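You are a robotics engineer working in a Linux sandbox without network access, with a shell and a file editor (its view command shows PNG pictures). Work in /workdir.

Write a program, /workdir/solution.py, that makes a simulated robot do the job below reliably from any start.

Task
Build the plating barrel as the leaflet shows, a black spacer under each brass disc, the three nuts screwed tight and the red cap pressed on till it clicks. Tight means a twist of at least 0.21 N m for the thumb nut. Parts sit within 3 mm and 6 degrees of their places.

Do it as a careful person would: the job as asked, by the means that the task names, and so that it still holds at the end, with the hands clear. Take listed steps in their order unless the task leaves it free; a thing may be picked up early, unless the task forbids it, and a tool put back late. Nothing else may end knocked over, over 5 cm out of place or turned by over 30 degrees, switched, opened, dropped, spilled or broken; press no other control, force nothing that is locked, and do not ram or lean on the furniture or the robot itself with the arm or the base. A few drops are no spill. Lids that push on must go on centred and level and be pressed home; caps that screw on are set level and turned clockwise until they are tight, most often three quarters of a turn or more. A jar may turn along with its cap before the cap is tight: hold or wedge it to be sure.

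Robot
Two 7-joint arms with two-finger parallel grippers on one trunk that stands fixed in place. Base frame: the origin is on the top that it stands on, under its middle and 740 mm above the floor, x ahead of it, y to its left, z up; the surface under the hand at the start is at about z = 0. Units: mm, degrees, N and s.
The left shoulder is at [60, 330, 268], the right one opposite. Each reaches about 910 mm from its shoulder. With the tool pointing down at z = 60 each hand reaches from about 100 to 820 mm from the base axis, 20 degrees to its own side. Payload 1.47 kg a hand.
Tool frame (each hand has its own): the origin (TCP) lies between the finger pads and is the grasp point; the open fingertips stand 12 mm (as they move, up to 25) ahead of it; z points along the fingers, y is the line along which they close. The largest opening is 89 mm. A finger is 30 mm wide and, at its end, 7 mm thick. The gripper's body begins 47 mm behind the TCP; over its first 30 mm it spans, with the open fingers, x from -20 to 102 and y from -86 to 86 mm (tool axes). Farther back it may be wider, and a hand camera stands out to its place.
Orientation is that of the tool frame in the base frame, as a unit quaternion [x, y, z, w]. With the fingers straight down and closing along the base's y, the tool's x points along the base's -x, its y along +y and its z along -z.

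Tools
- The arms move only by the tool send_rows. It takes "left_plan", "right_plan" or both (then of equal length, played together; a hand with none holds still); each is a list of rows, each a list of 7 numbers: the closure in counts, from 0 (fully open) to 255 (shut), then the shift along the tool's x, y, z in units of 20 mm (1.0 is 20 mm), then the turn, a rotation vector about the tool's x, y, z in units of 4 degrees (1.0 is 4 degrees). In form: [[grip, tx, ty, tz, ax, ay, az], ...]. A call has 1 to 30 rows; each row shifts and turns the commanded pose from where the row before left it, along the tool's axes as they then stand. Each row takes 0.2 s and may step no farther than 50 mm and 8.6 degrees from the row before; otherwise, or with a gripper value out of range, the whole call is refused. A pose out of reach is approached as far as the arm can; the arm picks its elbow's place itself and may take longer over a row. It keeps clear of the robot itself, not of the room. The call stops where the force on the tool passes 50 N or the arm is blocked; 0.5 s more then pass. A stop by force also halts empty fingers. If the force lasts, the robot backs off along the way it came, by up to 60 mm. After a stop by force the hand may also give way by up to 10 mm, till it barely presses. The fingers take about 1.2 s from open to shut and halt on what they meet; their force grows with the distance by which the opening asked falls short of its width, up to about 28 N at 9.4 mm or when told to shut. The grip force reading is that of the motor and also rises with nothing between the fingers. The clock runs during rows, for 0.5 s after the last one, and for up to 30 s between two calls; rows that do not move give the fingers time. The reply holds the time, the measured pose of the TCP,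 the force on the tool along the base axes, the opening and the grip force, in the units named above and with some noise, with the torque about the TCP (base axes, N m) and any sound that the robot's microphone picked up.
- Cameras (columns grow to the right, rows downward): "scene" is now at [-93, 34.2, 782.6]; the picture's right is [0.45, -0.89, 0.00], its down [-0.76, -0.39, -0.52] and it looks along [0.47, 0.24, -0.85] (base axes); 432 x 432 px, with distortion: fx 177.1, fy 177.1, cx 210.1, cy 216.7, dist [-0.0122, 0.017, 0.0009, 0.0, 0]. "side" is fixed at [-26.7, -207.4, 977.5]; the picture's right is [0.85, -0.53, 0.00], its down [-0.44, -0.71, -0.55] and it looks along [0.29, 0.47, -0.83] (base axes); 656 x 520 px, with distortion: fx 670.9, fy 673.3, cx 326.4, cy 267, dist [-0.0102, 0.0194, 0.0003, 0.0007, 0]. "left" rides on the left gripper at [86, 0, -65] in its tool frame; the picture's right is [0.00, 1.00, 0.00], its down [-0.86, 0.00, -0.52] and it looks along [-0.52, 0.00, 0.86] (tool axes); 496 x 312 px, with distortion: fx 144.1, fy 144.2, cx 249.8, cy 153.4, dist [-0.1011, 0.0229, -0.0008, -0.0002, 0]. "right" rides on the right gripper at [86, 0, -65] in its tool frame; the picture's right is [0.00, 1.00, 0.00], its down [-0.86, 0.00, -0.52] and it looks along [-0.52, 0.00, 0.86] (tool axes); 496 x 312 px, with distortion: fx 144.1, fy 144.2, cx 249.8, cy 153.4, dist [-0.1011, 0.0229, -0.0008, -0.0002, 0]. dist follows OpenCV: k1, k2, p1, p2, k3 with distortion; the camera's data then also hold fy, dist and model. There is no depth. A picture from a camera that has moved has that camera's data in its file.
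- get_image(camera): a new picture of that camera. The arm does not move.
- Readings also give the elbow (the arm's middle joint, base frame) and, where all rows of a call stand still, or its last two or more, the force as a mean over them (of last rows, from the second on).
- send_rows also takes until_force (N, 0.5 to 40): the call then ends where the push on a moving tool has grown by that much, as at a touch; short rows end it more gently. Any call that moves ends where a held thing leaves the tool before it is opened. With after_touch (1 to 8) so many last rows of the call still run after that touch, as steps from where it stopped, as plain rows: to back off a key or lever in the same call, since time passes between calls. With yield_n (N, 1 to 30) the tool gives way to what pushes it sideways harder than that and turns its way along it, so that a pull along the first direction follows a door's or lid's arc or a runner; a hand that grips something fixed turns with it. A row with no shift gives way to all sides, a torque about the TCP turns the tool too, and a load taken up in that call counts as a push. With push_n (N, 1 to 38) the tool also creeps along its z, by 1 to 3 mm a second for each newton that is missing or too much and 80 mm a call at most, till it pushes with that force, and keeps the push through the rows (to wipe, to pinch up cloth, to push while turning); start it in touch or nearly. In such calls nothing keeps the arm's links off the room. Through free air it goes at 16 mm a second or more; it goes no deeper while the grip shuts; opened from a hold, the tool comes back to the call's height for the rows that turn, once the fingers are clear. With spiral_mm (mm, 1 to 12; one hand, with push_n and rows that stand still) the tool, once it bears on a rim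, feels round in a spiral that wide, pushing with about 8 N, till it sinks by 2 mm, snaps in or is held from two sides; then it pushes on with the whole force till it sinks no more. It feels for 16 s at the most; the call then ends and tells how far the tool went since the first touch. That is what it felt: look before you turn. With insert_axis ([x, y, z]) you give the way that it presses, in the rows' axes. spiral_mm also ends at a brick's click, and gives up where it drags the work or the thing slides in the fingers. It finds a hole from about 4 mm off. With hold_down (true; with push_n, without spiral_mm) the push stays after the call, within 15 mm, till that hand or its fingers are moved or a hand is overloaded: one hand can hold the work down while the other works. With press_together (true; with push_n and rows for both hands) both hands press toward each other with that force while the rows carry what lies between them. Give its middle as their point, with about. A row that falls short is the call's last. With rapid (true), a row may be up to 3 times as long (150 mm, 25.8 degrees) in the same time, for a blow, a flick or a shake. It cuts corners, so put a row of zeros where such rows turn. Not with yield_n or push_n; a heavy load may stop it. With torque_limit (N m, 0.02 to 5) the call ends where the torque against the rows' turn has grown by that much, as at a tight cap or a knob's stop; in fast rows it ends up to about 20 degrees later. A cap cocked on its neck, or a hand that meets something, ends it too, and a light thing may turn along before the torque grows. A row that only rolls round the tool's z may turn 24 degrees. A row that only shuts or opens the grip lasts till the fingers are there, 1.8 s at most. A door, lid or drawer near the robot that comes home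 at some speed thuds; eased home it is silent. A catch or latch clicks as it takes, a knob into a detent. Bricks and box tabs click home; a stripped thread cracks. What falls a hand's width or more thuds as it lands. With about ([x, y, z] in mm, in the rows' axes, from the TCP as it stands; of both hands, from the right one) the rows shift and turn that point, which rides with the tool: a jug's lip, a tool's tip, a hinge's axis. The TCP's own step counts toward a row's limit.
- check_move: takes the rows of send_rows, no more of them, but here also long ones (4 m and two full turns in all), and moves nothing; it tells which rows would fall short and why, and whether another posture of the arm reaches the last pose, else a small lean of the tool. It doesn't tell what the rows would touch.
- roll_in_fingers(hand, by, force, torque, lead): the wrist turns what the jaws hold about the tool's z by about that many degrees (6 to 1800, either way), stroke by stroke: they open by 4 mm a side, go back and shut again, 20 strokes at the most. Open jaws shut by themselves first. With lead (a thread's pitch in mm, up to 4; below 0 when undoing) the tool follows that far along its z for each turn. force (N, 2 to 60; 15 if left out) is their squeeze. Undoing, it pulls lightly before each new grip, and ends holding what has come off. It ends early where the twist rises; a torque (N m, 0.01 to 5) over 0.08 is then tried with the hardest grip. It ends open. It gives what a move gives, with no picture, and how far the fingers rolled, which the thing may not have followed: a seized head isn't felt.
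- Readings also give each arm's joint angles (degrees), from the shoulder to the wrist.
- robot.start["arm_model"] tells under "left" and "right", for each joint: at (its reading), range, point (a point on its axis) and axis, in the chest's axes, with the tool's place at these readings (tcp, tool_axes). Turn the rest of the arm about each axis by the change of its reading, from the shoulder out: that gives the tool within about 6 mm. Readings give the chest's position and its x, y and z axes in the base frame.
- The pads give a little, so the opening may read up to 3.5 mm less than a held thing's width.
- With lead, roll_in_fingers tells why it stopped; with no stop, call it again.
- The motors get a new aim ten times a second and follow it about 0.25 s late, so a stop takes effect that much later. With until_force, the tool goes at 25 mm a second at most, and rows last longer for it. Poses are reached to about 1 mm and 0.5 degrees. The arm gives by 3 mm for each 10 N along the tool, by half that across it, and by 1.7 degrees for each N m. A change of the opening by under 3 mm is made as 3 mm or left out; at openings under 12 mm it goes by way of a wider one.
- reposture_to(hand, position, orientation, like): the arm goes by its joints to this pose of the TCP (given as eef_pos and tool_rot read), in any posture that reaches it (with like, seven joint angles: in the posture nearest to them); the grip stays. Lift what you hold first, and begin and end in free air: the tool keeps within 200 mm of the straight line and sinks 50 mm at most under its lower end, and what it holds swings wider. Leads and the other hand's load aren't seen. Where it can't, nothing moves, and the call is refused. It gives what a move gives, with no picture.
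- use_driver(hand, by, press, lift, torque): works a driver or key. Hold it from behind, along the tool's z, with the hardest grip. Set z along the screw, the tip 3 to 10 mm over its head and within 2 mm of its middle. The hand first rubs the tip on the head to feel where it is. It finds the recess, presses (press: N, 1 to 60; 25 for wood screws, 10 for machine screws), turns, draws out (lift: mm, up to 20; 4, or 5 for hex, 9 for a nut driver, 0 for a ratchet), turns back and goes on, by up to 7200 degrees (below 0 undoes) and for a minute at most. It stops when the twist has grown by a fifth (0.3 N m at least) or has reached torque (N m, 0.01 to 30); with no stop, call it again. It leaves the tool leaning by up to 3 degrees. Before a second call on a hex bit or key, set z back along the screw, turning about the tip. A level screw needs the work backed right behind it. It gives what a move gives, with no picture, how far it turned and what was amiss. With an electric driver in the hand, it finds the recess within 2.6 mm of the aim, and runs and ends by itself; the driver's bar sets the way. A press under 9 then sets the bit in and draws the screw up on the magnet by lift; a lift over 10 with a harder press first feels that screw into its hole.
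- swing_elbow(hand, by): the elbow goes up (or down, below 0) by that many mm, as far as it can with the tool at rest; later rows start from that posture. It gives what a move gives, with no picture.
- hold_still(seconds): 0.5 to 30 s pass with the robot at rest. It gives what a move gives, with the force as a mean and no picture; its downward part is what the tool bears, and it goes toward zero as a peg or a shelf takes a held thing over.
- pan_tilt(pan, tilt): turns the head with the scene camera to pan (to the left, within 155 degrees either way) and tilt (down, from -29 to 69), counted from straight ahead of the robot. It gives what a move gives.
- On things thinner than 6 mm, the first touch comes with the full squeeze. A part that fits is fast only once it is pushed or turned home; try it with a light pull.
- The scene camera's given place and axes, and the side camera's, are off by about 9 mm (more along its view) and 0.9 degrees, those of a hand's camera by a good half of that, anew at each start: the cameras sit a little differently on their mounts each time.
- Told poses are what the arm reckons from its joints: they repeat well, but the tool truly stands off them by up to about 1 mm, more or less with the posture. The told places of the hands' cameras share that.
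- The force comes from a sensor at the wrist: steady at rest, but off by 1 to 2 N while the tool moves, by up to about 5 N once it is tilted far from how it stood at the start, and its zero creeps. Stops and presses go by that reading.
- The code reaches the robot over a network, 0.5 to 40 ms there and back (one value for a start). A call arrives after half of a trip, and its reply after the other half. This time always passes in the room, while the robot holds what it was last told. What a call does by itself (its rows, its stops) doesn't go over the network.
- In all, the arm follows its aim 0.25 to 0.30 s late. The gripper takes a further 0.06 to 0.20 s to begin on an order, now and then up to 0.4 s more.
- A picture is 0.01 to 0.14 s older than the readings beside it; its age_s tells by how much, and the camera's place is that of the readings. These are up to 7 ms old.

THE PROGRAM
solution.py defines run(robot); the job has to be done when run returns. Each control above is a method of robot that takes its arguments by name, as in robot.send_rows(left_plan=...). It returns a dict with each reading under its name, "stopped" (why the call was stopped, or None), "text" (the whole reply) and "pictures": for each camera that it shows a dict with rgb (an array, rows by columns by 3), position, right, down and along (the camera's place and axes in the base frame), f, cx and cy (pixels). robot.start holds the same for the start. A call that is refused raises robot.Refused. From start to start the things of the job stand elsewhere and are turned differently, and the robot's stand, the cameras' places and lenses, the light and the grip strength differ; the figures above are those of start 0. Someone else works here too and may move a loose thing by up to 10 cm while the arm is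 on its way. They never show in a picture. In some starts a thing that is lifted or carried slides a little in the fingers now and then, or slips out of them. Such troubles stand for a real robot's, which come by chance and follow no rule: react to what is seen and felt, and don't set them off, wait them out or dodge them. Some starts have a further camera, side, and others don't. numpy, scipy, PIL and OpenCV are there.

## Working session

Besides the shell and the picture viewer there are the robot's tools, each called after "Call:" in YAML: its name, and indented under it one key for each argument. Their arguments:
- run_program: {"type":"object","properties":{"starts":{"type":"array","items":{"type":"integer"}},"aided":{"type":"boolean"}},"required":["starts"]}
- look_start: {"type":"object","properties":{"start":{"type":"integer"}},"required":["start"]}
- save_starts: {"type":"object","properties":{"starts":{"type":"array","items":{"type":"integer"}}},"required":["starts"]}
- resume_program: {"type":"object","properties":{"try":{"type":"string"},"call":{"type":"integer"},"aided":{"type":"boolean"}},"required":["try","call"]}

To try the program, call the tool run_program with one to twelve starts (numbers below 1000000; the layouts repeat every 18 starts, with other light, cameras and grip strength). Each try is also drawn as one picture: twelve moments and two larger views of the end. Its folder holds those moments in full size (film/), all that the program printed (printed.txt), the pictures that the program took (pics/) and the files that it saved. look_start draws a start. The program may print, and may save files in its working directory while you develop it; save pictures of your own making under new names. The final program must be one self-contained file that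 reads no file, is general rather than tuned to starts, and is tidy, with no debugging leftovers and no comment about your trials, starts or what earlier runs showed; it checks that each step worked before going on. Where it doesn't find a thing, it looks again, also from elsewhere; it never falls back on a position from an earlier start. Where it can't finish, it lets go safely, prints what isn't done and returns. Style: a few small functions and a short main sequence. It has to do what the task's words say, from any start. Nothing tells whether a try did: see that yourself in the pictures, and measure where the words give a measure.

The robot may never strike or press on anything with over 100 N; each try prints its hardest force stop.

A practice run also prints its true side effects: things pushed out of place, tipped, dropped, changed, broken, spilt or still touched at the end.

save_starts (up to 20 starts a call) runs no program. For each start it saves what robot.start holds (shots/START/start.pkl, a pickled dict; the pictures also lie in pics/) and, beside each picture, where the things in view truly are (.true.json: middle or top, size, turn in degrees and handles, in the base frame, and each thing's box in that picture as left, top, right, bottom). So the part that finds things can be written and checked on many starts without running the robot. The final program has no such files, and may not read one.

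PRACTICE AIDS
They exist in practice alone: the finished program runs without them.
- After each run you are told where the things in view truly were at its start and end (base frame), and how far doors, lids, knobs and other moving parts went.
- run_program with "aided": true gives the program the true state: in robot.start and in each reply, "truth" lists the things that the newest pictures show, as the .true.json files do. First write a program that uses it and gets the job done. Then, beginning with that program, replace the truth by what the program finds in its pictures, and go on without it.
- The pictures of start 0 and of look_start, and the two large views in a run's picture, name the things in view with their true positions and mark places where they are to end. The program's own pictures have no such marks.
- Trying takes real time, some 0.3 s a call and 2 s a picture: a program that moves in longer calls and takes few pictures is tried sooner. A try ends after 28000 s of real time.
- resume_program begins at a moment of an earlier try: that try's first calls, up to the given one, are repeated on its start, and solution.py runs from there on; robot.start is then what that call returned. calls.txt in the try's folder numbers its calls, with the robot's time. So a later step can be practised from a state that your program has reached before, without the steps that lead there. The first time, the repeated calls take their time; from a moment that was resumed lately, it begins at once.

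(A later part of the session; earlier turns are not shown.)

```bash
cd /workdir; cat src/50_plan.py src/60_handle.py
```

```text
Plan = namedtuple("Plan", "cost arm thing heading lean pos rot")


def gripper(opening):
    """Points on the underside of the gripper and its camera, in the tool frame."""
    half = opening / 2
    fingers = [(15, half, 25), (15, half + 7, 25), (15, half + 13, 14), (15, half + 13, -22),
               (8, 52 + 0.42 * opening, -35 - 0.35 * opening), (30, 50, -85), (30, 45, -260)]
    body = [(-50, 30, -260), (-58, 18, -131), (-58, 18, -75), (-27, 45, -75), (-20, 50, -47), (20, 50, -47), (30, 45, -85),
            (55, 15, -100), (73, 15, -72), (90, 15, -62), (110, 15, -92), (50, 30, -170), (50, 30, -260)]
    fingers, body = (np.vstack([np.linspace(a, b, 2 + int(np.linalg.norm(np.subtract(a, b)) / 8))
                                for a, b in zip(corners, corners[1:])]) for corners in (fingers, body))
    return np.vstack([fingers * [x, y, 1] for x in np.linspace(-1, 1, 5) for y in (-1, 1)]
                     + [body * [1, y, 1] for y in np.linspace(-1, 1, 7)])


def grasp(thing, heading, lean=0, short=0):
    """The tool's pose with the fingers on a thing; a leaning tool uses the pads' lower corners, unless it stops short."""
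    rot = pointing(heading, lean)
    point = thing.pose[:3] + 37 * thing.name.endswith(" panel") * np.sign(lean) * unit(heading)
    lowest = 25 * np.cos(np.radians(lean)) + 15 * abs(np.sin(np.radians(lean)))
    return at_height(point - rot @ [(8 - short) * np.sign(lean), 0, 20], thing.pose[2] + thing.kind.tips + lowest), rot


def standoff(rot):
    """The way back from a grasp to where the camera sees the thing ahead of the fingers."""
    return -55 * rot[:, 2] if rot[2, 0] > 0 else 55 * UP


def rights(thing, heading, lean):
    """Whether a quarter turn from this grip would bring a fallen part nearer to upright."""
    along = np.sign(lean) * unit(heading - thing.pose[3])[0]
    return "upturned" in thing.name or (abs(along) if thing.name.endswith(("spacer", "panel")) else along) > 0.5


def plans(bench, thing, holds=None, held=None, short=0):
    """The ways to take a thing, or to set the held one in its place, by pairs of arm and lean; the best first."""
    width, twist = (held.width, held.twist) if held else (thing.kind.width, 0)
    holds = [(held.arm, held.lean)] if held else list(holds or product(bench.arms, thing.kind.leans))
    body, found = gripper(width + 14), []
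    near = [other for other in bench.things if 0.5 < other.distance(thing.pose[:3]) < 300]
    for (arm, lean), heading in product(holds, thing.pose[3] - twist + np.arange(0, 360, thing.kind.period)):
        if thing.kind.turns and lean in TURNING and not held and not rights(thing, heading, lean):
            continue
        pos, rot = held.tool([*thing.pose[:3], heading + twist], thing.pose[2]) if held else grasp(thing, heading, lean, short)
        wrist, points = pos - 247 * rot[:, 2] - arm.shoulder, pos + body @ rot.T
        roll, span = wrap(heading - bearing(wrist)), np.hypot(flat(wrist) - 76, wrist[2])
        if span > 108 and flat(wrist) < 660 and abs(roll) < (170 if lean else 155):
            points = np.vstack([points, points + standoff(rot)]) if lean < 0 and not held else points
            room = min(clearance(points, near).min(), flat(points - bench.other(arm).shoulder).min() - 127)
            cost = (abs(roll) / 60 + max(0, 135 - span) / 6 + max(0, flat(wrist) - 540) / 40 + abs(lean) / 15
                    + max(0, 14 - room) / 2 + (arm is not bench.working) + short / 2)
            cost += max(0, 50 - abs(roll)) / 10 * (lean < -30)  # the tool would come into line with the forearm
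            cost += 5 * sum((plan.arm, plan.lean) == (arm, lean) and abs(wrap(plan.heading - heading)) < 35
                            and flat(plan.thing.pose - thing.pose) < 15 for plan in bench.failed)
            if room > 2:
                found.append(Plan(cost, arm, thing, heading, lean, pos, rot))
    return sorted(found, key=lambda plan: plan.cost)


def grips(bench, thing):
    """All ways to take a thing; in a tight corner, the pads' far edges only just reach past its middle."""
    leans = (1, -1, 20, -20) if thing.solids[0][3] > 15 else (1, -1)
    options = plans(bench, thing)
    for short in (13, 18) * bool(flat(thing.shape).max() < 25):
        options = options or plans(bench, thing, product(bench.arms, leans), short=short)
    return options


def sweep(bench, arm, pose):
    """The widest clockwise turn that the hand has room for at a nut: its first heading and its angle."""
    middle = bearing(pose[:3] - arm.shoulder)
    rolls = np.sort([wrap(plan.heading - middle) for plan in plans(bench, Thing("nut", pose), [(arm, 0)])])
    rolls = max(np.split(rolls, np.flatnonzero(np.diff(rolls) > 16) + 1), key=len)
    return middle + rolls[-1], rolls[-1] - rolls[0]


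def hover(bench, options, opening=None):
    """Fly to above the first of the plans that the arm can really get down to."""
    for plan in options[:12]:
        above = at_height(plan.pos, TRAVEL)
        if plan.arm.posture(above, plan.rot) is not None:
            bench.use(plan.arm)
            plan.arm.rise()
            if opening:
                plan.arm.fingers(opening)
            if plan.arm.fly(above, plan.rot) and plan.arm.can_slide(plan.pos):
                bench.plan = plan
                return plan
        bench.failed.append(plan)
    raise Trouble("neither hand can get there")


def approach(bench, options):
    """Bring an open hand to just short of a thing; gives the plan that it took."""
    plan = hover(bench, options, options and options[0].thing.kind.width + 14)
    if plan.lean < 0:
        plan.arm.slide(plan.pos + 90 * UP, step=30)
    plan.arm.slide(plan.pos + standoff(plan.rot), step=30)
    return plan


def margin(bench, thing):
    """The room between a thing's outline and the other things."""
    return clearance(placed(thing.shape, thing.pose)[:, :3] * [1, 1, 0], [other for other in bench.things if other is not thing]).min()


def free_spots(bench, name, start):
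    """Where a part can be set down, the handiest first: in its holder if it needs one, else in a roomy place amid the kit."""
    if name in ("rod", "panel"):
        return bench.holders(name)
    ys, kind = [thing.pose[1] for thing in bench.things if thing.name in ("tray", "rack", "wheel")], KINDS[name]
    spots = np.array([[x, y, 0] for x in range(100, 470, 20) for y in np.arange(min(ys) - 60, max(ys) + 300, 20)])
    room = np.minimum(clearance(spots, bench.things), clearance(spots, bench.named("base")) - 80)
    order = np.argsort(flat(spots - start) / 20 - np.minimum(room, kind.solids[0][2] + 55))
    parts = (Thing(name, [*spots[i], yaw]) for i in order if room[i] > 25 for yaw in range(0, kind.period, 30))
    return (part for part in parts if margin(bench, part) > 12)


def rests(bench, hold, holds=None):
    """The ways to put a held part down so that it can be taken again with one of these holds."""
    name = hold.thing.name
    return (plan for spot in free_spots(bench, name, hold.arm.pos) for plan in plans(bench, spot, held=hold)[:2]
            if plan.cost < 14 and plans(bench, Thing(name, [*spot.pose[:3], plan.heading + hold.twist]), holds))
CAMERA = np.array([86, 0, -65])
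FEEL = [(0, 0), (1.3, 0), (-1.3, 0), (0, 1.3), (0, -1.3), (2.6, 0), (-2.6, 0), (1.5, 1.5), (-1.5, -1.5), (1.5, -1.5),
        (-1.5, 1.5), (0, 2.6), (0, -2.6)]


class Hold:
    """A thing between the fingers, and how it sits there."""

    def __init__(self, bench, arm, thing, lean, pos, rot, width):
        self.bench, self.arm, self.thing, self.lean, self.width = bench, arm, thing, lean, width
        self.offset = (thing.pose[:3] - pos) @ rot * [1, 0, 1]
        self.twist = wrap(thing.pose[3] - bearing(rot[:, 0])) if thing.name.startswith(("plate", "lying")) else 0
        self.sight_line = UP

    def pose(self):
        return np.array([*(self.arm.pos + self.arm.rot @ self.offset), bearing(self.arm.rot[:, 0]) + self.twist])

    def tool(self, pose, z):
        """The tool's pose that puts the thing's foot at height z over a pose."""
        rot = pointing(pose[3] - self.twist, self.lean)
        return at_height(pose, z) - rot @ self.offset, rot

    def lower(self, pose, z, speed, force):
        return self.arm.lower(at_height(pose, z) - self.arm.rot @ self.offset, speed, force)

    def check(self):
        if self.arm.opening < self.width - 2.5:
            self.bench.hold = None
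            raise Lost(self.thing)

    def measure(self, picture):
        """See how the thing sits. The camera tells it only across its line of sight; if low, it has likely slid down."""
        kind, pose = self.thing.kind, self.pose() - [0, 0, 0, self.twist]
        lip = (placed(kind.lip, pose)[:, :3].mean(0) - self.arm.pos) @ self.arm.rot - CAMERA
        self.sight_line = lip / lip[2]
        shift, score = scan(picture, kind.lip, kind.channel, pose, self.arm.rot[:, 0], 14)
        if score > 0.03 and (abs(shift) > 1.5 or self.thing.name == "panel"):
            self.offset[0] += shift
            if 1.5 < shift < -10 * self.sight_line[0]:
                self.offset -= self.sight_line * shift / self.sight_line[0]

    def touches(self, z):
        """The thing's foot has met something at this height: that settles where on the line of sight it is."""
        if 1.5 < abs(self.pose()[2] - z) < 12:
            self.offset += self.sight_line * (self.pose()[2] - z)

    def quarter_turn(self):
        """From now on carry a fallen part with the tool leaning the other way, which turns the part toward upright."""
        name, before, after, angle = self.thing.kind.turns
        middle = self.offset + before * pointing(0, self.lean)[2]
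        self.twist = 90 if self.thing.name == "lying panel" else 180 * (self.lean < 0)
        self.lean -= angle * np.sign(self.lean)
        up = pointing(0, self.lean)[2]
        corner = min(up @ [x, 0, 25] for x in (-15, 15))
        self.offset = middle - up * max(after, middle @ up - corner + 1)
        self.thing.become(name, self.thing.pose)

    def release(self):
        self.arm.fingers(max(14, self.width + 9))
        self.bench.hold = None
        self.arm.slide(self.arm.pos + 20 * UP, step=10)


def locate(bench, thing, pictures, reach=14):
    """Bring a thing's pose up to date from pictures that should show it."""
    turning = thing.kind.period > 15
    pose = search(pictures, thing.shape, thing.kind.channel, thing.pose, reach, (-4, -2, 0, 2, 4) if turning else (0,))[0]
    pose, support = fit(pictures, thing.shape, thing.kind.channel, pose, (0, 1, 3) if turning else (0, 1))
    if support < 0.2:
        raise Lost(thing)
    bench.move(thing, pose)


def locate_panel(bench, panel, picture):
    """Seen edge on, a panel's ends are unclear: its place along the slot is taken from the rack."""
    rack = bench.named("rack")[0]
    rack.shape = box(70, 216, 30, 1, 0)
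    locate(bench, rack, [picture], 10)
    shift, score = scan(picture, panel.shape, LIGHT, panel.pose, unit(panel.pose[3] + 90), 4)
    if score < 0.03:
        raise Lost(panel)
    panel.pose = panel.at(0, shift)


def pick(bench, options):
    _, arm, thing, _, lean, pos, rot = approach(bench, options)
    before, fell = thing.pose, bool(thing.kind.turns)
    if thing.name == "panel":
        locate_panel(bench, thing, arm.look())
    elif not fell:
        locate(bench, thing, [arm.look()])
    if thing.name == "rod":
        bench.rod_hole = thing.pose
    spin = turn((thing.pose - before)[3] * UP)
    pos, rot = thing.pose[:3] + spin @ (pos - before[:3]), spin @ rot
    arm.slide(pos + 30 * UP, rot, step=10)
    if arm.lower(pos, 10 if fell else 25) or fell:
        arm.fingers(0)
        if arm.opening > 3 if fell else abs(arm.opening - thing.kind.width) < 2:
            bench.hold = Hold(bench, arm, thing, lean, arm.pos, arm.rot, float(arm.opening))
            bench.things.remove(thing)
            arm.slide(arm.pos + 30 * UP, step=8)
            arm.rise()
            return bench.hold.check()
        arm.fingers(thing.kind.width + 14)
    arm.slide(arm.pos + 30 * UP, step=10)
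    raise Lost(thing)


def set_aside(bench, holds=None):
    """Put the held part down where it can be taken again with one of these holds."""
    hold, name = bench.hold, bench.hold.thing.name
    plan = hover(bench, list(islice(rests(bench, hold, holds), 12)))
    hold.check()
    hold.thing.pose = pose = np.r_[plan.thing.pose[:3], plan.heading + hold.twist]
    if name in ("rod", "panel"):
        seat(hold, enter(hold, pose, 18 if name == "rod" else 30))
    else:
        hold.arm.slide(*hold.tool(pose, 30), step=20)
        seat(hold, pose, 30)
    bench.things.append(hold.thing)


def routes(bench, goal):
    """The ways to pick up a part for this place, the best first; and the holds that can set it there, with their costs."""
    leans = goal.kind.leans if goal.name == "panel" else (0,)
    holds = {(plan.arm, plan.lean): plan.cost for plan in plans(bench, goal, product(bench.arms, leans))[::-1]}
    if goal.name == "nut":
        holds = {hold: cost for hold, cost in holds.items() if sweep(bench, hold[0], goal.pose)[1] > 70}
    options = [plan._replace(cost=plan.cost + holds.get((plan.arm, plan.lean), min(holds.values()) + 12))
               for thing in bench.named(goal.name) if holds for plan in grips(bench, thing)]
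    return sorted(options, key=lambda plan: plan.cost), holds


def drag(bench, shift):
    """Draw the wheel along the bench by what stands out of its middle."""
    name, z = bench.handle
    _, arm, handle, heading, *_ = hover(bench, plans(bench, Thing(name, bench.wheel.at(0, 0, z)), product(bench.arms, [0])), 44)
    arm.slide(at_height(arm.pos, 215), step=30)
    locate(bench, bench.wheel, [arm.look()])
    handle.pose = start = bench.wheel.at(0, 0, z)
    arm.slide(grasp(handle, heading)[0] + 25 * UP, step=10)
    if arm.lower(grasp(handle, heading)[0]):
        arm.fingers(0)
        arm.slide(arm.pos + shift, step=3, until_force=8)
        arm.fingers(44)
        bench.wheel.pose[:2] = arm.pos[:2]
    bench.find_again(bench.wheel)
    bench.dragged += at_height(bench.wheel.pose - start, 0)


def roomier(bench, name, place):
    """The shift of the wheel that makes a part easiest to bring, or None if it is easy enough as it is."""
    def effort():
        return min([plan.cost for plan in routes(bench, Thing(name, wheel.at(*place)))[0]], default=99)

    wheel, start, best = bench.wheel, bench.wheel.pose, None
    least, others = effort(), [thing for thing in bench.things if thing is not wheel]
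    for reach, angle in product((35, 70, 105), range(0, 360, 30)):
        wheel.pose = start + [*reach * unit(angle), 0]
        if least > 21 and clearance(np.linspace(start, wheel.pose, 6)[1:, :3], others).min() > 84:
            cost = effort() + 3 + reach / 35
            if cost < least:
                least, best = cost, reach * unit(angle)
    wheel.pose = start
    return best


def fetch(bench, name, place):
    """Get a part into a hand and above its place (x, y, z, yaw) on the wheel; gives the place as the hand is turned."""
    shift = roomier(bench, name, place) if bench.handle and not bench.hold else None
    if shift is not None:
        drag(bench, shift)
    goal = Thing(name, bench.wheel.at(*place))
    options, holds = routes(bench, goal)
    if not bench.hold:
        pick(bench, options)
    if (bench.hold.arm, bench.hold.lean) not in holds:
        set_aside(bench, holds)
        pick(bench, plans(bench, bench.things[-1], holds))
    inward = (bench.wheel.pose - goal.pose)[:3]  # the camera sees most from over the wheel's middle
    plan = hover(bench, sorted(plans(bench, goal, held=bench.hold), key=lambda plan: plan.cost - inward @ unit(plan.heading) / 10))
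    bench.hold.check()
    return (*place[:3], plan.heading + bench.hold.twist - bench.wheel.pose[3])


def sight(bench, place, z):
    """Come down to height z over the place; see where exactly it is, and how the part sits in the fingers."""
    hold = bench.hold
    hold.arm.slide(at_height(hold.arm.pos, z), step=30)
    hold.check()
    picture = hold.arm.look()
    if hold.thing.name != "plate":
        locate(bench, bench.wheel, [picture])
    hold.measure(picture)
    return bench.wheel.at(*place)


def enter(hold, pose, rim, depth=6):
    """Bring the thing's foot in, at least so deep below a rim at that height, feeling about for the way in."""
    hold.arm.slide(*hold.tool(pose, min(rim + 15, hold.pose()[2])), step=20)
    for shift in FEEL:
        aim = pose + [*(hold.arm.rot @ [*shift, 0]), 0]
        if hold.lower(aim, rim + 2.5, 15, 4):
            hold.lower(aim, rim - depth - 3, 7, 4)
        hold.check()
        if hold.pose()[2] < rim - depth:
            return aim
        hold.touches(rim)
        hold.arm.slide(hold.arm.pos + 5 * UP, step=5)
    raise Trouble(f"the {hold.thing.name} will not go in")


def seat(hold, pose, play=10):
    """Lower the thing to its pose and let go."""
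    if hold.lower(pose, pose[2] + 4, 25, 8):
        hold.lower(pose, pose[2] - 0.5, 7, 5)
    hold.check()
    if hold.pose()[2] > pose[2] + play:
        raise Trouble(f"the {hold.thing.name} will not go home")
    hold.release()


def shows(picture, thing):
    shape = {"plate": PLATE, "panel": PANEL}.get(thing.name, thing.shape)  # what the wheel leaves in sight of them
    pose, score = search([picture], shape, thing.kind.channel, thing.pose, 2)
    return score + fit([picture], shape, thing.kind.channel, pose, (2,))[1] > 0.7


def confirm(bench, name, place):
    """Look whether the part just let go of sits in its place on the wheel; if in doubt, look again from all round."""
    arm = bench.working
    arm.rise(215)
    if not shows(arm.look(), Thing(name, bench.wheel.at(*place))):
        bench.find_again(bench.wheel)
        part = Thing(name, bench.wheel.at(*place))
        if not any(shows(picture, part) for picture in bench.circle(arm, bench.wheel.pose[:3])):
            raise Lost(part)
```

```bash
cd /workdir; cat src/65_recover.py src/70_steps.py src/90_main.py
```

```text
def close_views(bench, thing):
    pictures = []
    for lean in (-35, 0, 20):
        with suppress(Trouble):
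            pictures.append(approach(bench, plans(bench, thing, product(bench.arms, [lean]))).arm.look())
    return pictures


def judge(pictures, suspect, expected):
    """The posture whose outline fits a part best, the expected one if in doubt; with its pose and its score."""
    found = []
    for name in [suspect.name] if suspect.name.endswith(("rod", "panel")) else postures(suspect.name):
        kind = KINDS[name]
        pose, score = search(pictures, kind.shape, kind.channel, suspect.pose, 3 if name in ("rod", "panel") else 8, turns_to_try(name))
        pose, support = fit(pictures, kind.shape, kind.channel, pose, (0, 1, 3) if "lying" in name else (0, 1))
        found.append((score + support + 0.1 * (name == expected), name, pose, score))
    return max(found, key=lambda one: one[0])[1:]


def suspects(bench, thing, laid):
    """Where a part may be: where it was just laid, or else where the pictures show something like it, in any posture."""
    if laid:
        yield thing
    pictures, tried = bench.views(thing.pose[:3]) + bench.overview(), []
    found = (one for name in postures(thing.name) for one in bench.spot_parts(pictures, name, 1))
    for suspect, score in sorted(found, key=lambda one: -one[1]):
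        if score > 0.08 and len(tried) < 4 and all(flat(suspect.pose - pose) > 20 for pose in tried):
            tried.append(suspect.pose)
            yield suspect


def seek(bench, thing, laid):
    """Find a part that has been moved, dropped or laid down, and see how it lies."""
    if thing in bench.things:
        bench.things.remove(thing)
    for suspect in suspects(bench, thing, laid):
        name, pose, score = judge(close_views(bench, suspect) or bench.views(suspect.pose[:3]), suspect, thing.name)
        if score > 0.25:
            if suspect is thing and name == thing.name:  # its ends may look alike, but it lies as it was laid
                pose[3] = thing.pose[3] + wrap(pose[3] - thing.pose[3], 180)
            thing.become(name, pose)
            return bench.things.append(thing)
    raise GiveUp(f"the {thing.name} is nowhere to be seen")


def turning_holds(bench, name):
    """The holds on a fallen part after whose quarter turn there is somewhere to set it down."""
    holds = []
    for arm, lean in product(bench.arms, TURNING):
        trial = Thing(name, [0, 0, 0, 0])
        hold = Hold(bench, arm, trial, lean, *grasp(trial, 0, lean), trial.kind.width)
        hold.quarter_turn()
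        holds += [(arm, lean)] * any(rests(bench, hold))
    if not holds:
        raise GiveUp(f"there is no room to stand the {name} up")
    return holds


def recover(bench, thing):
    """Find a thing again. A part that has fallen over is brought into the open and stood up, a quarter turn at a time."""
    if thing.name in ("wheel", "plate", "rack"):
        return bench.find_again(thing)
    for moves in range(8):
        seek(bench, thing, moves > 0)
        if not thing.kind.turns:
            return
        pick(bench, margin(bench, thing) > 0 and plans(bench, thing, turning_holds(bench, thing.name)) or grips(bench, thing))
        if bench.hold.lean in TURNING:
            bench.hold.quarter_turn()
        set_aside(bench, turning_holds(bench, thing.name) if thing.kind.turns else None)
    raise GiveUp(f"the {thing.name} cannot be stood up")
PITCH = 1.25
TIGHT = 0.21


def fit_rod(bench):
    place = fetch(bench, "rod", (0, 0, 16, 0))
    bench.hold.arm.slide(*bench.hold.tool(sight(bench, place, TRAVEL), 150))
    seat(bench.hold, enter(bench.hold, sight(bench, place, 190), 26))
    bench.wheel.shape = wheel_shape()
    confirm(bench, "rod", place)
    bench.handle = "rod", 2


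def thread(bench, name, z):
    """Slip a spacer or a disc over the rod, as far down as the hand can follow it; it slides the rest of the way."""
    place = fetch(bench, name, (0, 0, max(z, 78.5), 0))
    seat(bench.hold, enter(bench.hold, sight(bench, place, 220), 147))
    confirm(bench, name, (0, 0, z, 0))


def fit_panel(bench, angle):
    place = fetch(bench, "panel", (*52 * unit(angle)[:2], 16, angle + 90))
    seat(bench.hold, enter(bench.hold, sight(bench, place, 255), 107.5, 12))
    bench.wheel.shape = wheel_shape(SLOTS[:SLOTS.index(angle) + 1])
    confirm(bench, "panel", place)


def fit_plate(bench):
    """The plate hides the wheel from the hand that holds it, so that hand looks at the wheel first."""
    goal, bench.wheel.shape = Thing("plate", bench.wheel.at(0, 0, 107.5)), wheel_shape(SLOTS)
    if not bench.hold:
        options, holds = routes(bench, goal)
        arm = hover(bench, sorted(plans(bench, goal, holds), key=lambda plan: plan.arm is not options[0].arm)).arm
        arm.slide(at_height(arm.pos, 200), step=30)
        locate(bench, bench.wheel, [arm.look()])
    place = fetch(bench, "plate", (0, 0, 107.5, 0))
    seat(bench.hold, enter(bench.hold, sight(bench, place, 200), 131), 4)
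    bench.wheel.shape = np.vstack([placed(PLATE, [0, 0, 107.5, 0]), copies(ring(3.5, 130, 1, 117.5, (61.5, 0)), STUDS)])
    bench.wheel.solids = bench.wheel.solids + [(0, 0, 76, 135)]
    confirm(bench, "plate", place)
    bench.handle = "rod", 32


def tighten(arm, rest, twists):
    """Turn slowly and bear down, so that the barrel cannot turn along; True once the nut has twice taken enough twist."""
    arm.send([[arm.grip, 0, 0, 0, 0, 0, 0]] * 4, push_n=6)
    for _ in range(5):
        arm.roll(12, 2, push_n=6)
        twists.append(arm.torque[2] - rest)
        spare = 0.05 if len(twists) < 15 else 0.02  # less for a grip that keeps slipping on the knurl
        if sum(twist > TIGHT + spare for twist in twists) > 1:
            return True
    return False


def screw(bench, hold, pose):
    """Spin the nut down its stud, stroke by stroke, till it bears on the plate; then turn it tight."""
    arm, top, turned, seated, twists = hold.arm, hold.arm.pos[2], 0, False, []
    first, angle = sweep(bench, arm, pose)
    while turned < 3600:
        if seated:
            if tighten(arm, rest, twists):
                return
            seated = max(twists[-3:]) > 0.1
        else:
            room = angle / 2 - wrap(first - bearing(arm.rot[:, 0]) - angle / 2)
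            stroke, step = (min(room, 240), 8) if turned + room > 1900 else (room, 24)
            seated = arm.roll(stroke, step, push_n=3, torque_limit=0.1)["stopped"] and turned > 900
        arm.fingers(40)
        back = angle / 2 + wrap(first - bearing(arm.rot[:, 0]) - angle / 2)
        turned += back if turned else stroke
        arm.roll(-back)
        arm.slide(at_height(pose, top - min(turned * PITCH / 360, 4)), pointing(first), step=5)
        rest = arm.torque[2]
        arm.fingers(0)
        hold.check()
    raise GiveUp("the nut does not get tight")


def fit_nut(bench, angle):
    place = fetch(bench, "nut", (*61.5 * unit(angle)[:2], 117.5, 0))
    hold = bench.hold
    pose = enter(hold, sight(bench, place, 215), 129.5, 2.8)
    try:
        screw(bench, hold, pose)
    finally:
        hold.release()
    hold.arm.rise(215)
    hold.arm.fly(hold.arm.pos, pointing(pose[3]))
    confirm(bench, "nut", place)


def fit_bush(bench):
    place = fetch(bench, "bush", (0, 0, 119.5, 0))
    seat(bench.hold, enter(bench.hold, enter(bench.hold, sight(bench, place, 225), 147), 131))
    confirm(bench, "bush", place)
    bench.handle = "bush", 119.5


def fit_cap(bench):
    """Push the cap onto the rod till it clicks and is home."""
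    place = fetch(bench, "cap", (0, 0, 142, 0))
    hold, pose = bench.hold, sight(bench, place, 225)
    for shift in FEEL[:7]:
        aim, hold.arm.heard = pose + [*(hold.arm.rot @ [*shift, 0]), 0], ""
        hold.arm.slide(*hold.tool(aim, 156), step=20)
        hold.lower(aim, 128, 7, 20)
        hold.check()
        if "snap" in hold.arm.heard or hold.pose()[2] < 143.5:
            hold.release()
            return confirm(bench, "cap", place)
    raise Trouble("the cap does not click")


def put_back(bench):
    """Return the barrel to its place, if it had to be drawn aside."""
    if flat(bench.dragged) > 25:
        drag(bench, -bench.dragged)
    if flat(bench.dragged) > 40:
        raise Trouble("the barrel is not back in its place")
def persist(bench, step, *details):
    """Do a step. After a mishap, put down what is held or find what has gone astray, and try again another way."""
    mishap, astray = None, []
    for _ in range(8):
        try:
            if mishap and bench.hold and bench.wheel not in astray:
                set_aside(bench)
            while astray:
                recover(bench, astray[-1])
                astray.pop()
            return step(bench, *details)
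        except Trouble as trouble:
            print(f"Trouble: {trouble}.")
            mishap = trouble
            bench.failed += [bench.plan] if bench.plan else []
            astray += [trouble.thing] if isinstance(trouble, Lost) and trouble.thing not in astray else []
    raise GiveUp(mishap)


def let_go(bench):
    """Put down what is held: in a free place, or else on whatever is below."""
    with suppress(Trouble):
        set_aside(bench)
    if bench.hold:
        with suppress(Trouble):
            bench.hold.lower(bench.hold.pose(), 0, 25, 4)
        bench.hold.release()


def run(robot):
    steps = [("finding the parts", Bench.survey), ("rod", fit_rod)]
    for layer in range(3):
        steps += [(f"spacer {layer + 1}", thread, "spacer", 30 + 24 * layer), (f"disc {layer + 1}", thread, "disc", 46 + 24 * layer)]
    steps += [(f"panel {count}", fit_panel, angle) for count, angle in enumerate(SLOTS, 1)] + [("end plate", fit_plate)]
    steps += [(f"nut {count}", fit_nut, angle) for count, angle in enumerate(STUDS, 1)]
    steps += [("bush", fit_bush), ("cap", fit_cap), ("putting the barrel back", put_back)]
    bench = Bench(robot)
    try:
        while steps:
            persist(bench, *steps[0][1:])
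            steps.pop(0)
        print("The plating barrel is built.")
    except (GiveUp, robot.Refused) as reason:
        print(f"Stopped because {reason}. Not done: {', '.join(step[0] for step in steps)}.")
        if bench.hold:
            let_go(bench)
    bench.working.park()
```

```bash
cd /workdir; ls dev; cat dev/build.py; cat dev/hooks.py 2>/dev/null; cat dev/lib.py; cat dev/sum.sh dev/lg.sh
```

```text
__pycache__
ba.py
base0.py
build.py
data.py
ed.py
exp.py
geo.py
hooks.py
kin.py
leaf.pkl
lg.sh
lib.py
m0.pkl
m1.pkl
mk.py
mock.py
mot.py
scenes.pkl
src_before_recovery
sum.sh
t1.py
t10.py
t11.py
t12.py
t13.py
t14.py
t15.py
t16.py
t17.py
t18.py
t19.py
t2.py
t20.py
t21.py
t22.py
t23.py
t24.py
t25.py
t26.py
t27.py
t28.py
t29.py
t3.py
t30.py
t31.py
t32.py
t33.py
t34.py
t35.py
t36.py
t37.py
t38.py
t39.py
t4.py
t40.py
t41.py
t42.py
t43.py
t44.py
t45.py
t46.py
t47.py
t48.py
t49.py
t5.py
t6.py
t7.py
t8.py
t9.py
x0left.npy
x1.py
x2.py
x3.py
x4.py
x5.py
x6.py
x7.py
x8.py
import glob,sys
src='\n\n'.join(open(f).read() for f in sorted(glob.glob('/workdir/src/*.py')))
if 'dev' in sys.argv: src+='\n\n'+open('/workdir/dev/hooks.py').read()
for f in sys.argv[1:]:
    if f.startswith('resume='):
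        r=f[7:].split(':'); src+=f"\nRESUME=({r[0]!r},{r[1]},{r[2] if len(r)>2 else 99})\n"
        print([l for l in open(f'/workdir/runs/{r[0]}/log.txt') if f' STEP {r[1]} ' in l])
    if f.endswith('.py'): src+='\n\n'+open(f).read()
open('/workdir/solution.py','w').write(src)
# executed after src in the same namespace: logging for development runs
import time,pickle,traceback,functools
np.set_printoptions(suppress=True,precision=1,linewidth=200)
DEV=dict(t=0,n=0,truth=None,pics=[])
def log(*a):
    with open('log.txt','a') as f: print(f"{DEV['t']:6.1f} #{DEV['n']}",*a,file=f)
def short(rep):
    s=rep.get('stopped') or ''
    s='FORCE' if 'as much as was asked' in s else 'LEFT' if 'left the tool' in s else 'TORQUE' if 'torque grew' in s else s[:120]
    return s+' '.join(l[:200] for l in rep['text'].split('\n') if 'short' in l and not l.startswith('stopped'))
class Spy:
    def __init__(s,robot): s.r=robot; s.start=robot.start; s.Refused=robot.Refused
    def __getattr__(s,name):
        f=getattr(s.r,name)
        def g(**k):
            DEV['n']+=1
            try: rep=f(**k)
            except s.Refused as e:
                DEV['n']-=1; log('  refused',name,str(e)[:150]); raise
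            DEV['t']=rep.get('time',DEV['t'])
            if rep.get('truth') is not None and name=='get_image': DEV['truth']=rep['truth']
            if name=='check_move':
                if 'fall short' in rep['text']: log('  short',rep['text'][:160].replace('\n',' '))
            elif name!='get_image':
                h=k.get('hand') or ('left' if 'left_plan' in k else 'right' if 'right_plan' in k else DEV['bench'].working.side)
                with open('moves.txt','a') as o: print(f"{DEV['t']:6.1f} #{DEV['n']}",name[:4],h[0],np.array(rep[h+'_eef_pos']),'F',np.array(rep[h+'_contact_force']),'T',rep[h+'_torque'],'op',rep[h+'_opening'],rep[h+'_finger_force'],{a:b for a,b in k.items() if a in('until_force','push_n','torque_limit')} or '',rep.get('heard') or '',short(rep),file=o)
                if short(rep) or rep.get('heard'): log('  !',h[0],np.array(rep[h+'_eef_pos']),'F',np.array(rep[h+'_contact_force']),'T',rep[h+'_torque'],'op',rep[h+'_opening'],rep.get('heard') or '',short(rep))
            return rep
        return g
def true_near(name,pose):
    T=DEV['truth']
    if not T: return None
    T=T['things'] if isinstance(T,dict) else T
    c=[t for t in T if name.split()[-1] in t['name']]
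    if not c: return None
    t=min(c,key=lambda t:np.linalg.norm(np.array(t['centre'])-pose[:3]))
    return np.array([*t['centre'][:2],t['foot_top_z'][0],t['yaw'],t['tilt']],float)
_look=Arm.look
def look(self):
    p=_look(self); hold=DEV['bench'].hold; tag=[f.name for f in traceback.extract_stack()[-3:-1]]
    rec=dict(n=DEV['n'],side=self.side,pos=self.pos,rot=self.rot,opening=float(self.opening),mount=self.mount,tag=tag,truth=DEV['truth'],
      things=[(t.name,t.pose.copy()) for t in DEV['bench'].things] if 'bench' in DEV else [],hold=None)
    if hold is not None and self.grip==255:
        rec['hold']=(hold.thing.name,hold.pose(),hold.lean); t=true_near(hold.thing.name,hold.pose())
        if t is not None: log('  inhand',hold.thing.name,'true-est(tool)',(t[:3]-hold.pose()[:3])@self.rot,'tilt',t[4],'op',self.opening)
    DEV['pics'].append(rec); pickle.dump(DEV['pics'],open('pics.pkl','wb')); p.n=len(DEV['pics'])
    return p
Arm.look=look
def after(owner,name,fn):
    f=owner[name] if isinstance(owner,dict) else getattr(owner,name)
    @functools.wraps(f)
    def g(*a,**k):
        r=f(*a,**k); fn(r,*a,**k); return r
    if isinstance(owner,dict): owner[name]=g
    else: setattr(owner,name,g)
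G_=globals()
after(G_,'pick',lambda r,b,*a:log('  held',b.hold.thing.name,b.hold.width))
after(Bench,'__init__',lambda r,s,*a:DEV.update(bench=s))
after(Bench,'survey',lambda r,s:log('survey',*[f"{t.name}{t.pose.astype(int)}" for t in s.things[3:] if t.name!='panel'],[a.mount for a in s.arms]))
after(G_,'hover',lambda r,*a:log('hover',r.thing.name,r.arm.side[0],r.thing.pose[:3].astype(int),f"h={wrap(r.heading):.0f} lean={r.lean} cost={r.cost:.1f}"))
after(G_,'search',lambda r,*a,**k:DEV.update(score=r[1]))
after(G_,'fit',lambda r,*a,**k:DEV.update(support=r[1],fit=r[0]))
_locate=locate
def locate(bench,thing,pictures,*a,**k):
    old=thing.pose.copy()
    try: _locate(bench,thing,pictures,*a,**k)
    finally:
        t=true_near(thing.name,DEV['fit'])
        log('  locate',thing.name,f"pic{pictures[0].n}",'moved',(DEV['fit']-old)[[0,1,3]],f"score {DEV['score']:.2f} support {DEV['support']:.2f}",'' if t is None else f"err {wrap(DEV['fit']-t[:4],60)[[0,1,3]]}")
after(G_,'scan',lambda r,p,*a:log('  scan',f"pic{p.n} shift {r[0]:.1f} score {r[1]:.2f}"))
after(Hold,'measure',lambda r,s,p:log('  offset',s.thing.name,s.offset))
after(Hold,'touches',lambda r,s,z:log('  touches',s.offset))
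after(G_,'tighten',lambda r,a,rest,tw:log(f"  tighten {r} {' '.join(f'{t:.2f}' for t in tw)} rest {rest:.2f} z {a.pos[2]:.1f}"))
after(G_,'sweep',lambda r,*a:log('  sweep',np.array(r)))
after(G_,'shows',lambda r,p,t:log('  shows',t.name,f"pic{p.n} {DEV['score']:.2f}+{DEV['support']:.2f} dz {DEV['fit'][2]-t.pose[2]:.1f}",'true',true_near(t.name,t.pose)))
after(Bench,'find_again',lambda r,s,t:log('FOUND',t.name,t.pose,f"true {true_near(t.name,t.pose)}"))
after(G_,'judge',lambda r,ps,s,e:log('JUDGE',s.name,s.pose.astype(int),f'pics{[p.n for p in ps]} ->',r[0],r[1],f'{r[2]:.2f}','true',true_near(r[0],r[1])))
_init=Trouble.__init__
def _ti(s,*a): _init(s,*a); log('TROUBLE',*a,[f.name for f in traceback.extract_stack()[-5:-1]])
Trouble.__init__=_ti
RESUME=None
_persist=persist
def persist(bench,step,*details):
    DEV['step']=DEV.get('step',-1)+1
    if RESUME:
        if DEV['step']==0: restore(bench,*RESUME)
        if DEV['step']<RESUME[1]: return
        if DEV['step']>RESUME[2]: raise GiveUp('dev stop')
    elif DEV['step']==0: pickle.dump({k:bench.arms[0].robot.start[k] for k in('arm_model','chest position')},open('model.pkl','wb'))
    log('STEP',DEV['step'],step.__name__,*details)
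    if DEV['step']: pickle.dump(dict(things=[(t.name,t.pose,t.shape) for t in bench.things],dragged=bench.dragged,mounts=[a.mount for a in bench.arms],grips=[a.grip for a in bench.arms],working=bench.arms.index(bench.working)),open(f"step{DEV['step']}.pkl",'wb'))
    return _persist(bench,step,*details)
def restore(bench,run,step,last):
    S=pickle.load(open(f'/workdir/runs/{run}/step{step}.pkl','rb')); bench.things=[]
    for name,pose,shape in S['things']: t=Thing(name,pose); t.shape=shape if name=='wheel' else t.shape; bench.things.append(t)
    bench.wheel=bench.named('wheel')[0]; bench.rod_hole=bench.named('tray')[0].at(-84,62,9); bench.dragged=S.get('dragged',np.zeros(3)); bench.handle=None if step<2 else ('rod',2) if step<15 else ('rod',32) if step<19 else ('bush',119.5); bench.wheel.solids=bench.wheel.solids+[(0,0,76,135)]*(step>14); bench.working=bench.arms[S['working']]
    for a,m,g in zip(bench.arms,S['mounts'],S['grips']): a.mount,a.grip=m,g
_run=run
def run(robot):
    if RESUME:
        M=pickle.load(open(f'/workdir/runs/{RESUME[0]}/model.pkl','rb')); robot.start.update(M); pickle.dump(M,open('model.pkl','wb'))
    try: _run(Spy(robot))
    except Exception: log(traceback.format_exc()); print(traceback.format_exc()[-600:])
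    log('end cpu',time.process_time())
import sys,glob,types,time,pickle
sys.path.insert(0,'/workdir/dev')
for _f in sorted(glob.glob('/workdir/src/*.py')): exec(compile(open(_f).read(),_f,'exec'))
from data import *
np.set_printoptions(suppress=True,precision=2,linewidth=170)
def wheel_truth(i):
    t=[t for t in truth(i) if 'wheel' in t['name']][0]; return np.array([*t['centre'][:2],0,t['yaw']],float)
def load(i,mounts=None):
    A={s:types.SimpleNamespace(side=s,mount=np.zeros(6) if mounts is None else mounts[i,s]) for s in('left','right')}
    return A,[(s,t,Picture(A[s],p)) for s,t,p in shots(i)]
def draw(p,shape,pose,box=None,sc=5,gain=1.0):
    im=np.clip(p.colours*120*gain,0,255).astype(np.uint8)[:,:,::-1]
    px,n=outline(p,shape,pose)
    c=px.mean(0); h=box or int(abs(px-c).max()+8); x0,y0=int(c[0]-h),int(c[1]-h)
    im=cv2.copyMakeBorder(im,200,200,200,200,0)[y0+200:y0+200+2*h,x0+200:x0+200+2*h]
    im=cv2.resize(im,None,fx=sc,fy=sc,interpolation=cv2.INTER_CUBIC)
    for q in px: cv2.circle(im,(int((q[0]-x0+.5)*sc),int((q[1]-y0+.5)*sc)),1,(0,0,255),-1)
    return im
def sheet(ims,cols,out='/workdir/view/a.png'):
    h=max(i.shape[0] for i in ims); w=max(i.shape[1] for i in ims)
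    ims=[cv2.copyMakeBorder(i,0,h-i.shape[0],0,w-i.shape[1],0) for i in ims]
    while len(ims)%cols: ims.append(ims[0]*0)
    cv2.imwrite(out,np.vstack([np.hstack(ims[i:i+cols]) for i in range(0,len(ims),cols)]))
def recs(run):
    """records of a dev run, each with .pic"""
    d=f'/workdir/runs/{run}'; R=pickle.load(open(d+'/pics.pkl','rb'))
    fs=[f for f in sorted(glob.glob(d+'/pics/*.png')) if '/000_' not in f][-len(R):]
    out=[]
    for k,(r,f) in enumerate(zip(R,fs),1):
        o=types.SimpleNamespace(**r); o.k=k; o.file=f; o.run=run; out.append(o)
    return out
def P_(r): 
    p=Picture(r,pic(r.file)); return p
def tru(r,name,pose):
    T=r.truth; T=T['things'] if isinstance(T,dict) else T
    c=[t for t in T if name in t['name']]
    if not c: return None
    t=min(c,key=lambda t:np.linalg.norm(np.array(t['centre'][:2])-pose[:2])+abs(t['foot_top_z'][0]-pose[2]))
    return np.array([*t['centre'][:2],t['foot_top_z'][0],t['yaw'],t['tilt']],float)
def crop(r,box=(170,90,330,240),sc=3,over=(),gain=1.3):
    p=P_(r); x0,y0,x1,y1=box
    im=np.clip(p.colours*120*gain,0,255).astype(np.uint8)[y0:y1,x0:x1,::-1]; im=cv2.resize(im,None,fx=sc,fy=sc,interpolation=cv2.INTER_CUBIC)
    for shape,pose in over:
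        for q in outline(p,shape,pose)[0]: cv2.circle(im,(int((q[0]-x0+.5)*sc),int((q[1]-y0+.5)*sc)),1,(0,0,255),-1)
    cv2.putText(im,f"{r.run[-3:]} {r.k}",(4,14),0,0.5,(0,255,255),1); return im
#!/bin/bash
for r in "$@"; do echo == $r; /workdir/dev/lg.sh $r 0 1e9 150 | grep -E "TROUBLE|JUDGE|FOUND|tighten True|snap|short|thud|LEFT|crack|blocked" | sed 's/rest.*//'; echo "refused: $(grep -c refused /workdir/runs/$r/log.txt)"; grep STEP /workdir/runs/$r/log.txt | awk '{printf "%s:%d ", $4, $1}'; echo; grep "shows" /workdir/runs/$r/log.txt | awk '{split($6,a,"+"); printf "%s%.2f ", substr($4,1,2),a[1]+a[2]}'; echo; done
#!/bin/bash
# usage: lg.sh run [from_time] [to_time] : compact log
awk -v t0=${2:-0} -v t1=${3:-1e9} '($1+0>=t0 && $1+0<=t1) || $1+0==0' /workdir/runs/$1/log.txt | sed -e 's/stopped in row \([0-9]*\) ([a-z]* hand): the force on the tool changed.*was asked; the c/F@\1/' -e 's/  */ /g' | cut -c1-${4:-170}
```

```bash
cd /workdir; dev/lg.sh 041_start11 0 400 220 | head -80; sed -n 1,5p runs/041_start11/moves.txt | cut -c1-300; wc -l runs/041_start11/moves.txt
```

```text
 68.9 #47 survey wheel[223 48 0 60] tray[ 306 -206 0 270] rack[350 212 0 90] plate[322 413 0 104] leaflet[486 44 0 -1] leaflet[ 440 -662 0 0] rod[ 368 -122 9 270] cap[ 368 -234 20 270] nut[ 370 -290 18 0] nut[188 -70 0 0
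 104.1 #50 hover rod l [ 368 -122 9] h=-60 lean=0 cost=0.3
 105.5 #52 locate rod pic21 moved [-0.7 -3. 0. ] score 0.39 support 0.60 err [0.3 1. 0. ]
 113.2 #57 held rod 10.0
 115.6 #59 hover rod l [223 48 16] h=-59 lean=0 cost=0.0
 116.4 #61 inhand rod true-est(tool) [-0.1 0.2 4.2] tilt 1.0 op 10.0
 116.4 #61 locate wheel pic22 moved [ 0. 0.5 -0.1] score 0.47 support 0.53 err [ 0.3 0.6 -0.6]
 116.4 #61 scan pic22 shift -0.0 score 0.08
 116.4 #61 offset rod [ -0.3 -0. 128.8]
 118.5 #64 inhand rod true-est(tool) [-0.4 0.3 3.6] tilt 1.0 op 10.0
 118.5 #64 locate wheel pic23 moved [-0.1 -0.3 0.2] score 0.40 support 0.42 err [ 0.2 0.2 -0.3]
 118.5 #64 scan pic23 shift -0.0 score 0.08
 118.5 #64 offset rod [ -0.3 -0. 128.8]
 123.5 #67 ! l [223.5 48.3 148.8] F [-0.3 -0.1 0.2] T [-0.07, -0.04, -0.01] op 10.0 FORCE
 123.5 #67 touches [ 2.2 0. 122.8]
 126.5 #70 ! l [223.4 48.9 148.8] F [-0.5 -0.6 0.4] T [-0.08, 0.0, -0.01] op 10.0 FORCE
 126.5 #70 touches [ 2.2 0. 122.8]
 130.5 #73 ! l [221.7 50.8 148.9] F [-0.2 -0.4 0.5] T [-0.06, 0.0, -0.01] op 10.0 FORCE
 130.5 #73 touches [ 2.2 0. 122.8]
 133.8 #76 ! l [221.4 48.2 149.1] F [1. 0.2 0.3] T [0.01, -0.1, -0.01] op 10.0 FORCE
 133.8 #76 touches [ 2.2 0. 122.8]
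 137.0 #79 ! l [223.4 50.2 149.2] F [-1.2 -0.8 0.1] T [-0.11, 0.08, -0.01] op 10.0 FORCE
 137.0 #79 touches [ 2.2 0. 122.8]
 140.4 #82 ! l [223.9 48.3 149. ] F [-0.4 -0.2 0.2] T [0.0, 0.0, 0.0] op 10.0 FORCE
 140.4 #82 touches [ 2.2 0. 122.8]
 143.7 #85 ! l [221.5 51.9 149.4] F [-0.3 -0.7 0.5] T [-0.09, -0.03, -0.01] op 10.0 FORCE
 143.7 #85 touches [ 2.2 0. 122.8]
 146.8 #88 ! l [222.4 47.9 148.9] F [0.3 0.4 0.3] T [-0.01, -0.05, -0.02] op 10.0 FORCE
 146.8 #88 touches [ 2.2 0. 122.8]
 149.9 #91 ! l [222.5 52. 149.4] F [-0.1 -0.4 0.5] T [-0.02, 0.0, -0.02] op 10.0 FORCE
 149.9 #91 touches [ 2.2 0. 122.8]
 153.2 #94 ! l [224.9 49.8 149.1] F [-1.4 -1.6 0.2] T [-0.21, 0.1, -0.01] op 10.0 FORCE
 153.2 #94 touches [ 2.2 0. 122.8]
 156.3 #97 ! l [221.1 50.2 149.3] F [ 1.2 -0.1 0.3] T [0.04, -0.17, -0.01] op 10.0 FORCE
 156.3 #97 touches [ 2.2 0. 122.8]
 159.8 #100 ! l [220.5 47.4 149.3] F [ 1.1 0.2 -0.1] T [0.07, -0.22, -0.02] op 9.6 FORCE
 159.8 #100 touches [ 2.2 0. 122.8]
 163.2 #103 ! l [223.7 50.3 149.2] F [-1.4 -1.3 0.2] T [-0.14, 0.11, -0.01] op 9.6 FORCE
 163.2 #103 touches [ 2.2 0. 122.8]
 164.2 #104 TROUBLE the rod will not go in ['run', 'persist', 'fit_rod', 'enter']
 168.3 #107 hover rod l [ 367 -125 9] h=-60 lean=0 cost=0.2
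 174.2 #110 ! l [ 365.9 -123.8 141. ] F [-0.1 -0.3 0.7] T [0.06, -0.03, 0.0] op 9.6 FORCE
 174.2 #110 touches [ 2.2 0. 122.8]
 177.4 #113 ! l [ 366.9 -124.9 141.1] F [-0.2 -0.5 0.5] T [0.02, -0.05, -0.01] op 9.6 FORCE
 177.4 #113 touches [ 2.2 0. 122.8]
 181.6 #116 ! l [ 365.3 -122.3 141. ] F [-0.2 -0.9 0.3] T [-0.06, -0.06, -0.02] op 9.6 FORCE
 181.6 #116 touches [ 2.2 0. 122.8]
 185.8 #119 ! l [ 365.3 -124.4 141.3] F [0. 0. 0.4] T [-0.03, -0.08, 0.0] op 9.6 FORCE
 185.8 #119 touches [ 2.2 0. 122.8]
 189.2 #122 ! l [ 367.1 -123. 141.2] F [-0.8 -0.6 0.7] T [-0.06, 0.0, -0.01] op 9.6 FORCE
 189.2 #122 touches [ 2.2 0. 122.8]
 192.5 #125 ! l [ 367.9 -125.8 140.9] F [-0.4 -0.4 0.2] T [0.03, -0.05, -0.01] op 9.6 FORCE
 192.5 #125 touches [ 2.2 0. 122.8]
 195.9 #128 ! l [ 364.6 -121. 141.3] F [-0.1 -0.7 0.3] T [-0.04, -0.06, 0.0] op 9.6 FORCE
 195.9 #128 touches [ 2.2 0. 122.8]
 199.3 #131 ! l [ 365.2 -126.3 141.1] F [ 0.7 -0.4 -0.1] T [-0.01, -0.1, 0.0] op 9.6 FORCE
 199.3 #131 touches [ 2.2 0. 122.8]
 203.3 #134 ! l [ 366. -121.2 141.3] F [-0.9 -1. 0.4] T [-0.06, 0.02, -0.01] op 9.6 FORCE
 203.3 #134 touches [ 2.2 0. 122.8]
 208.1 #138 ! l [ 367.5 -124.4 141.2] F [-0.3 -0.4 0.2] T [0.02, -0.04, -0.01] op 9.6 FORCE
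 208.1 #138 touches [ 2.2 0. 122.8]
 211.1 #141 ! l [ 363.5 -123.2 141.3] F [0.6 0. 0.5] T [0.04, -0.09, 0.0] op 9.6 FORCE
 211.1 #141 touches [ 2.2 0. 122.8]
 214.5 #144 ! l [ 364.2 -125.1 141. ] F [ 0.3 -0.1 0.2] T [0.08, -0.2, -0.01] op 9.6 FORCE
 214.5 #144 touches [ 2.2 0. 122.8]
 218.0 #147 ! l [ 368.7 -122. 141.1] F [-0.9 -1.4 -0.1] T [-0.15, 0.09, -0.02] op 9.6 FORCE
 218.0 #147 touches [ 2.2 0. 122.8]
 218.8 #148 TROUBLE the rod will not go in ['run', 'persist', 'set_aside', 'enter']
 221.9 #151 hover rod l [ 367 -125 9] h=-15 lean=0 cost=0.9
 227.2 #154 ! l [ 365.7 -124.8 141.2] F [ 0.2 -0.2 0.3] T [0.07, -0.07, -0.01] op 9.6 FORCE
 227.2 #154 touches [ 2.2 0. 122.8]
 231.1 #157 ! l [ 366.2 -125.5 141.1] F [0.1 0. 0.7] T [0.04, -0.04, 0.0] op 9.6 FORCE
 231.1 #157 touches [ 2.2 0. 122.8]
 234.2 #160 ! l [ 364.8 -124.4 141.3] F [0. 0.1 0.7] T [0.06, -0.12, -0.01] op 9.6 FORCE
 234.2 #160 touches [ 2.2 0. 122.8]
 237.5 #163 ! l [ 365.3 -126.1 141. ] F [0. 0.7 0.6] T [0.08, -0.06, 0.0] op 9.6 FORCE
 237.5 #163 touches [ 2.2 0. 122.8]
 240.9 #166 ! l [ 365.8 -124.2 141.2] F [ 0. -0.1 0.5] T [0.05, -0.03, -0.01] op 9.6 FORCE
 240.9 #166 touches [ 2.2 0. 122.8]
 244.1 #169 ! l [ 368.7 -125.3 140.9] F [-0.7 -0.1 0.4] T [0.04, -0.02, -0.01] op 9.6 FORCE
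   3.7 #1 repo r [ 163.3 -716.1  290.3] F [0.  0.  0.1] T [0.01, 0.0, 0.0] op 88.8 0.0   
   7.2 #2 repo l [292.6 563.8 289.6] F [ 0.2 -0.2 -0.1] T [0.03, 0.04, 0.01] op 88.8 0.0   
   9.0 #4 repo l [379.9 329.3 289.9] F [ 0.1  0.3 -0.2] T [-0.04, 0.02, 0.0] op 88.8 0.1   
  10.9 #6 repo l [328.1  60.7 290.2] F [ 0.2 -0.1  0.1] T [0.0, 0.03, 0.0] op 88.8 0.0   
  14.2 #8 repo l [394.4 -67.9 289.8] F [0.  0.2 0.3] T [-0.02, 0.0, -0.01] op 88.8 0.0   
374 runs/041_start11/moves.txt
```

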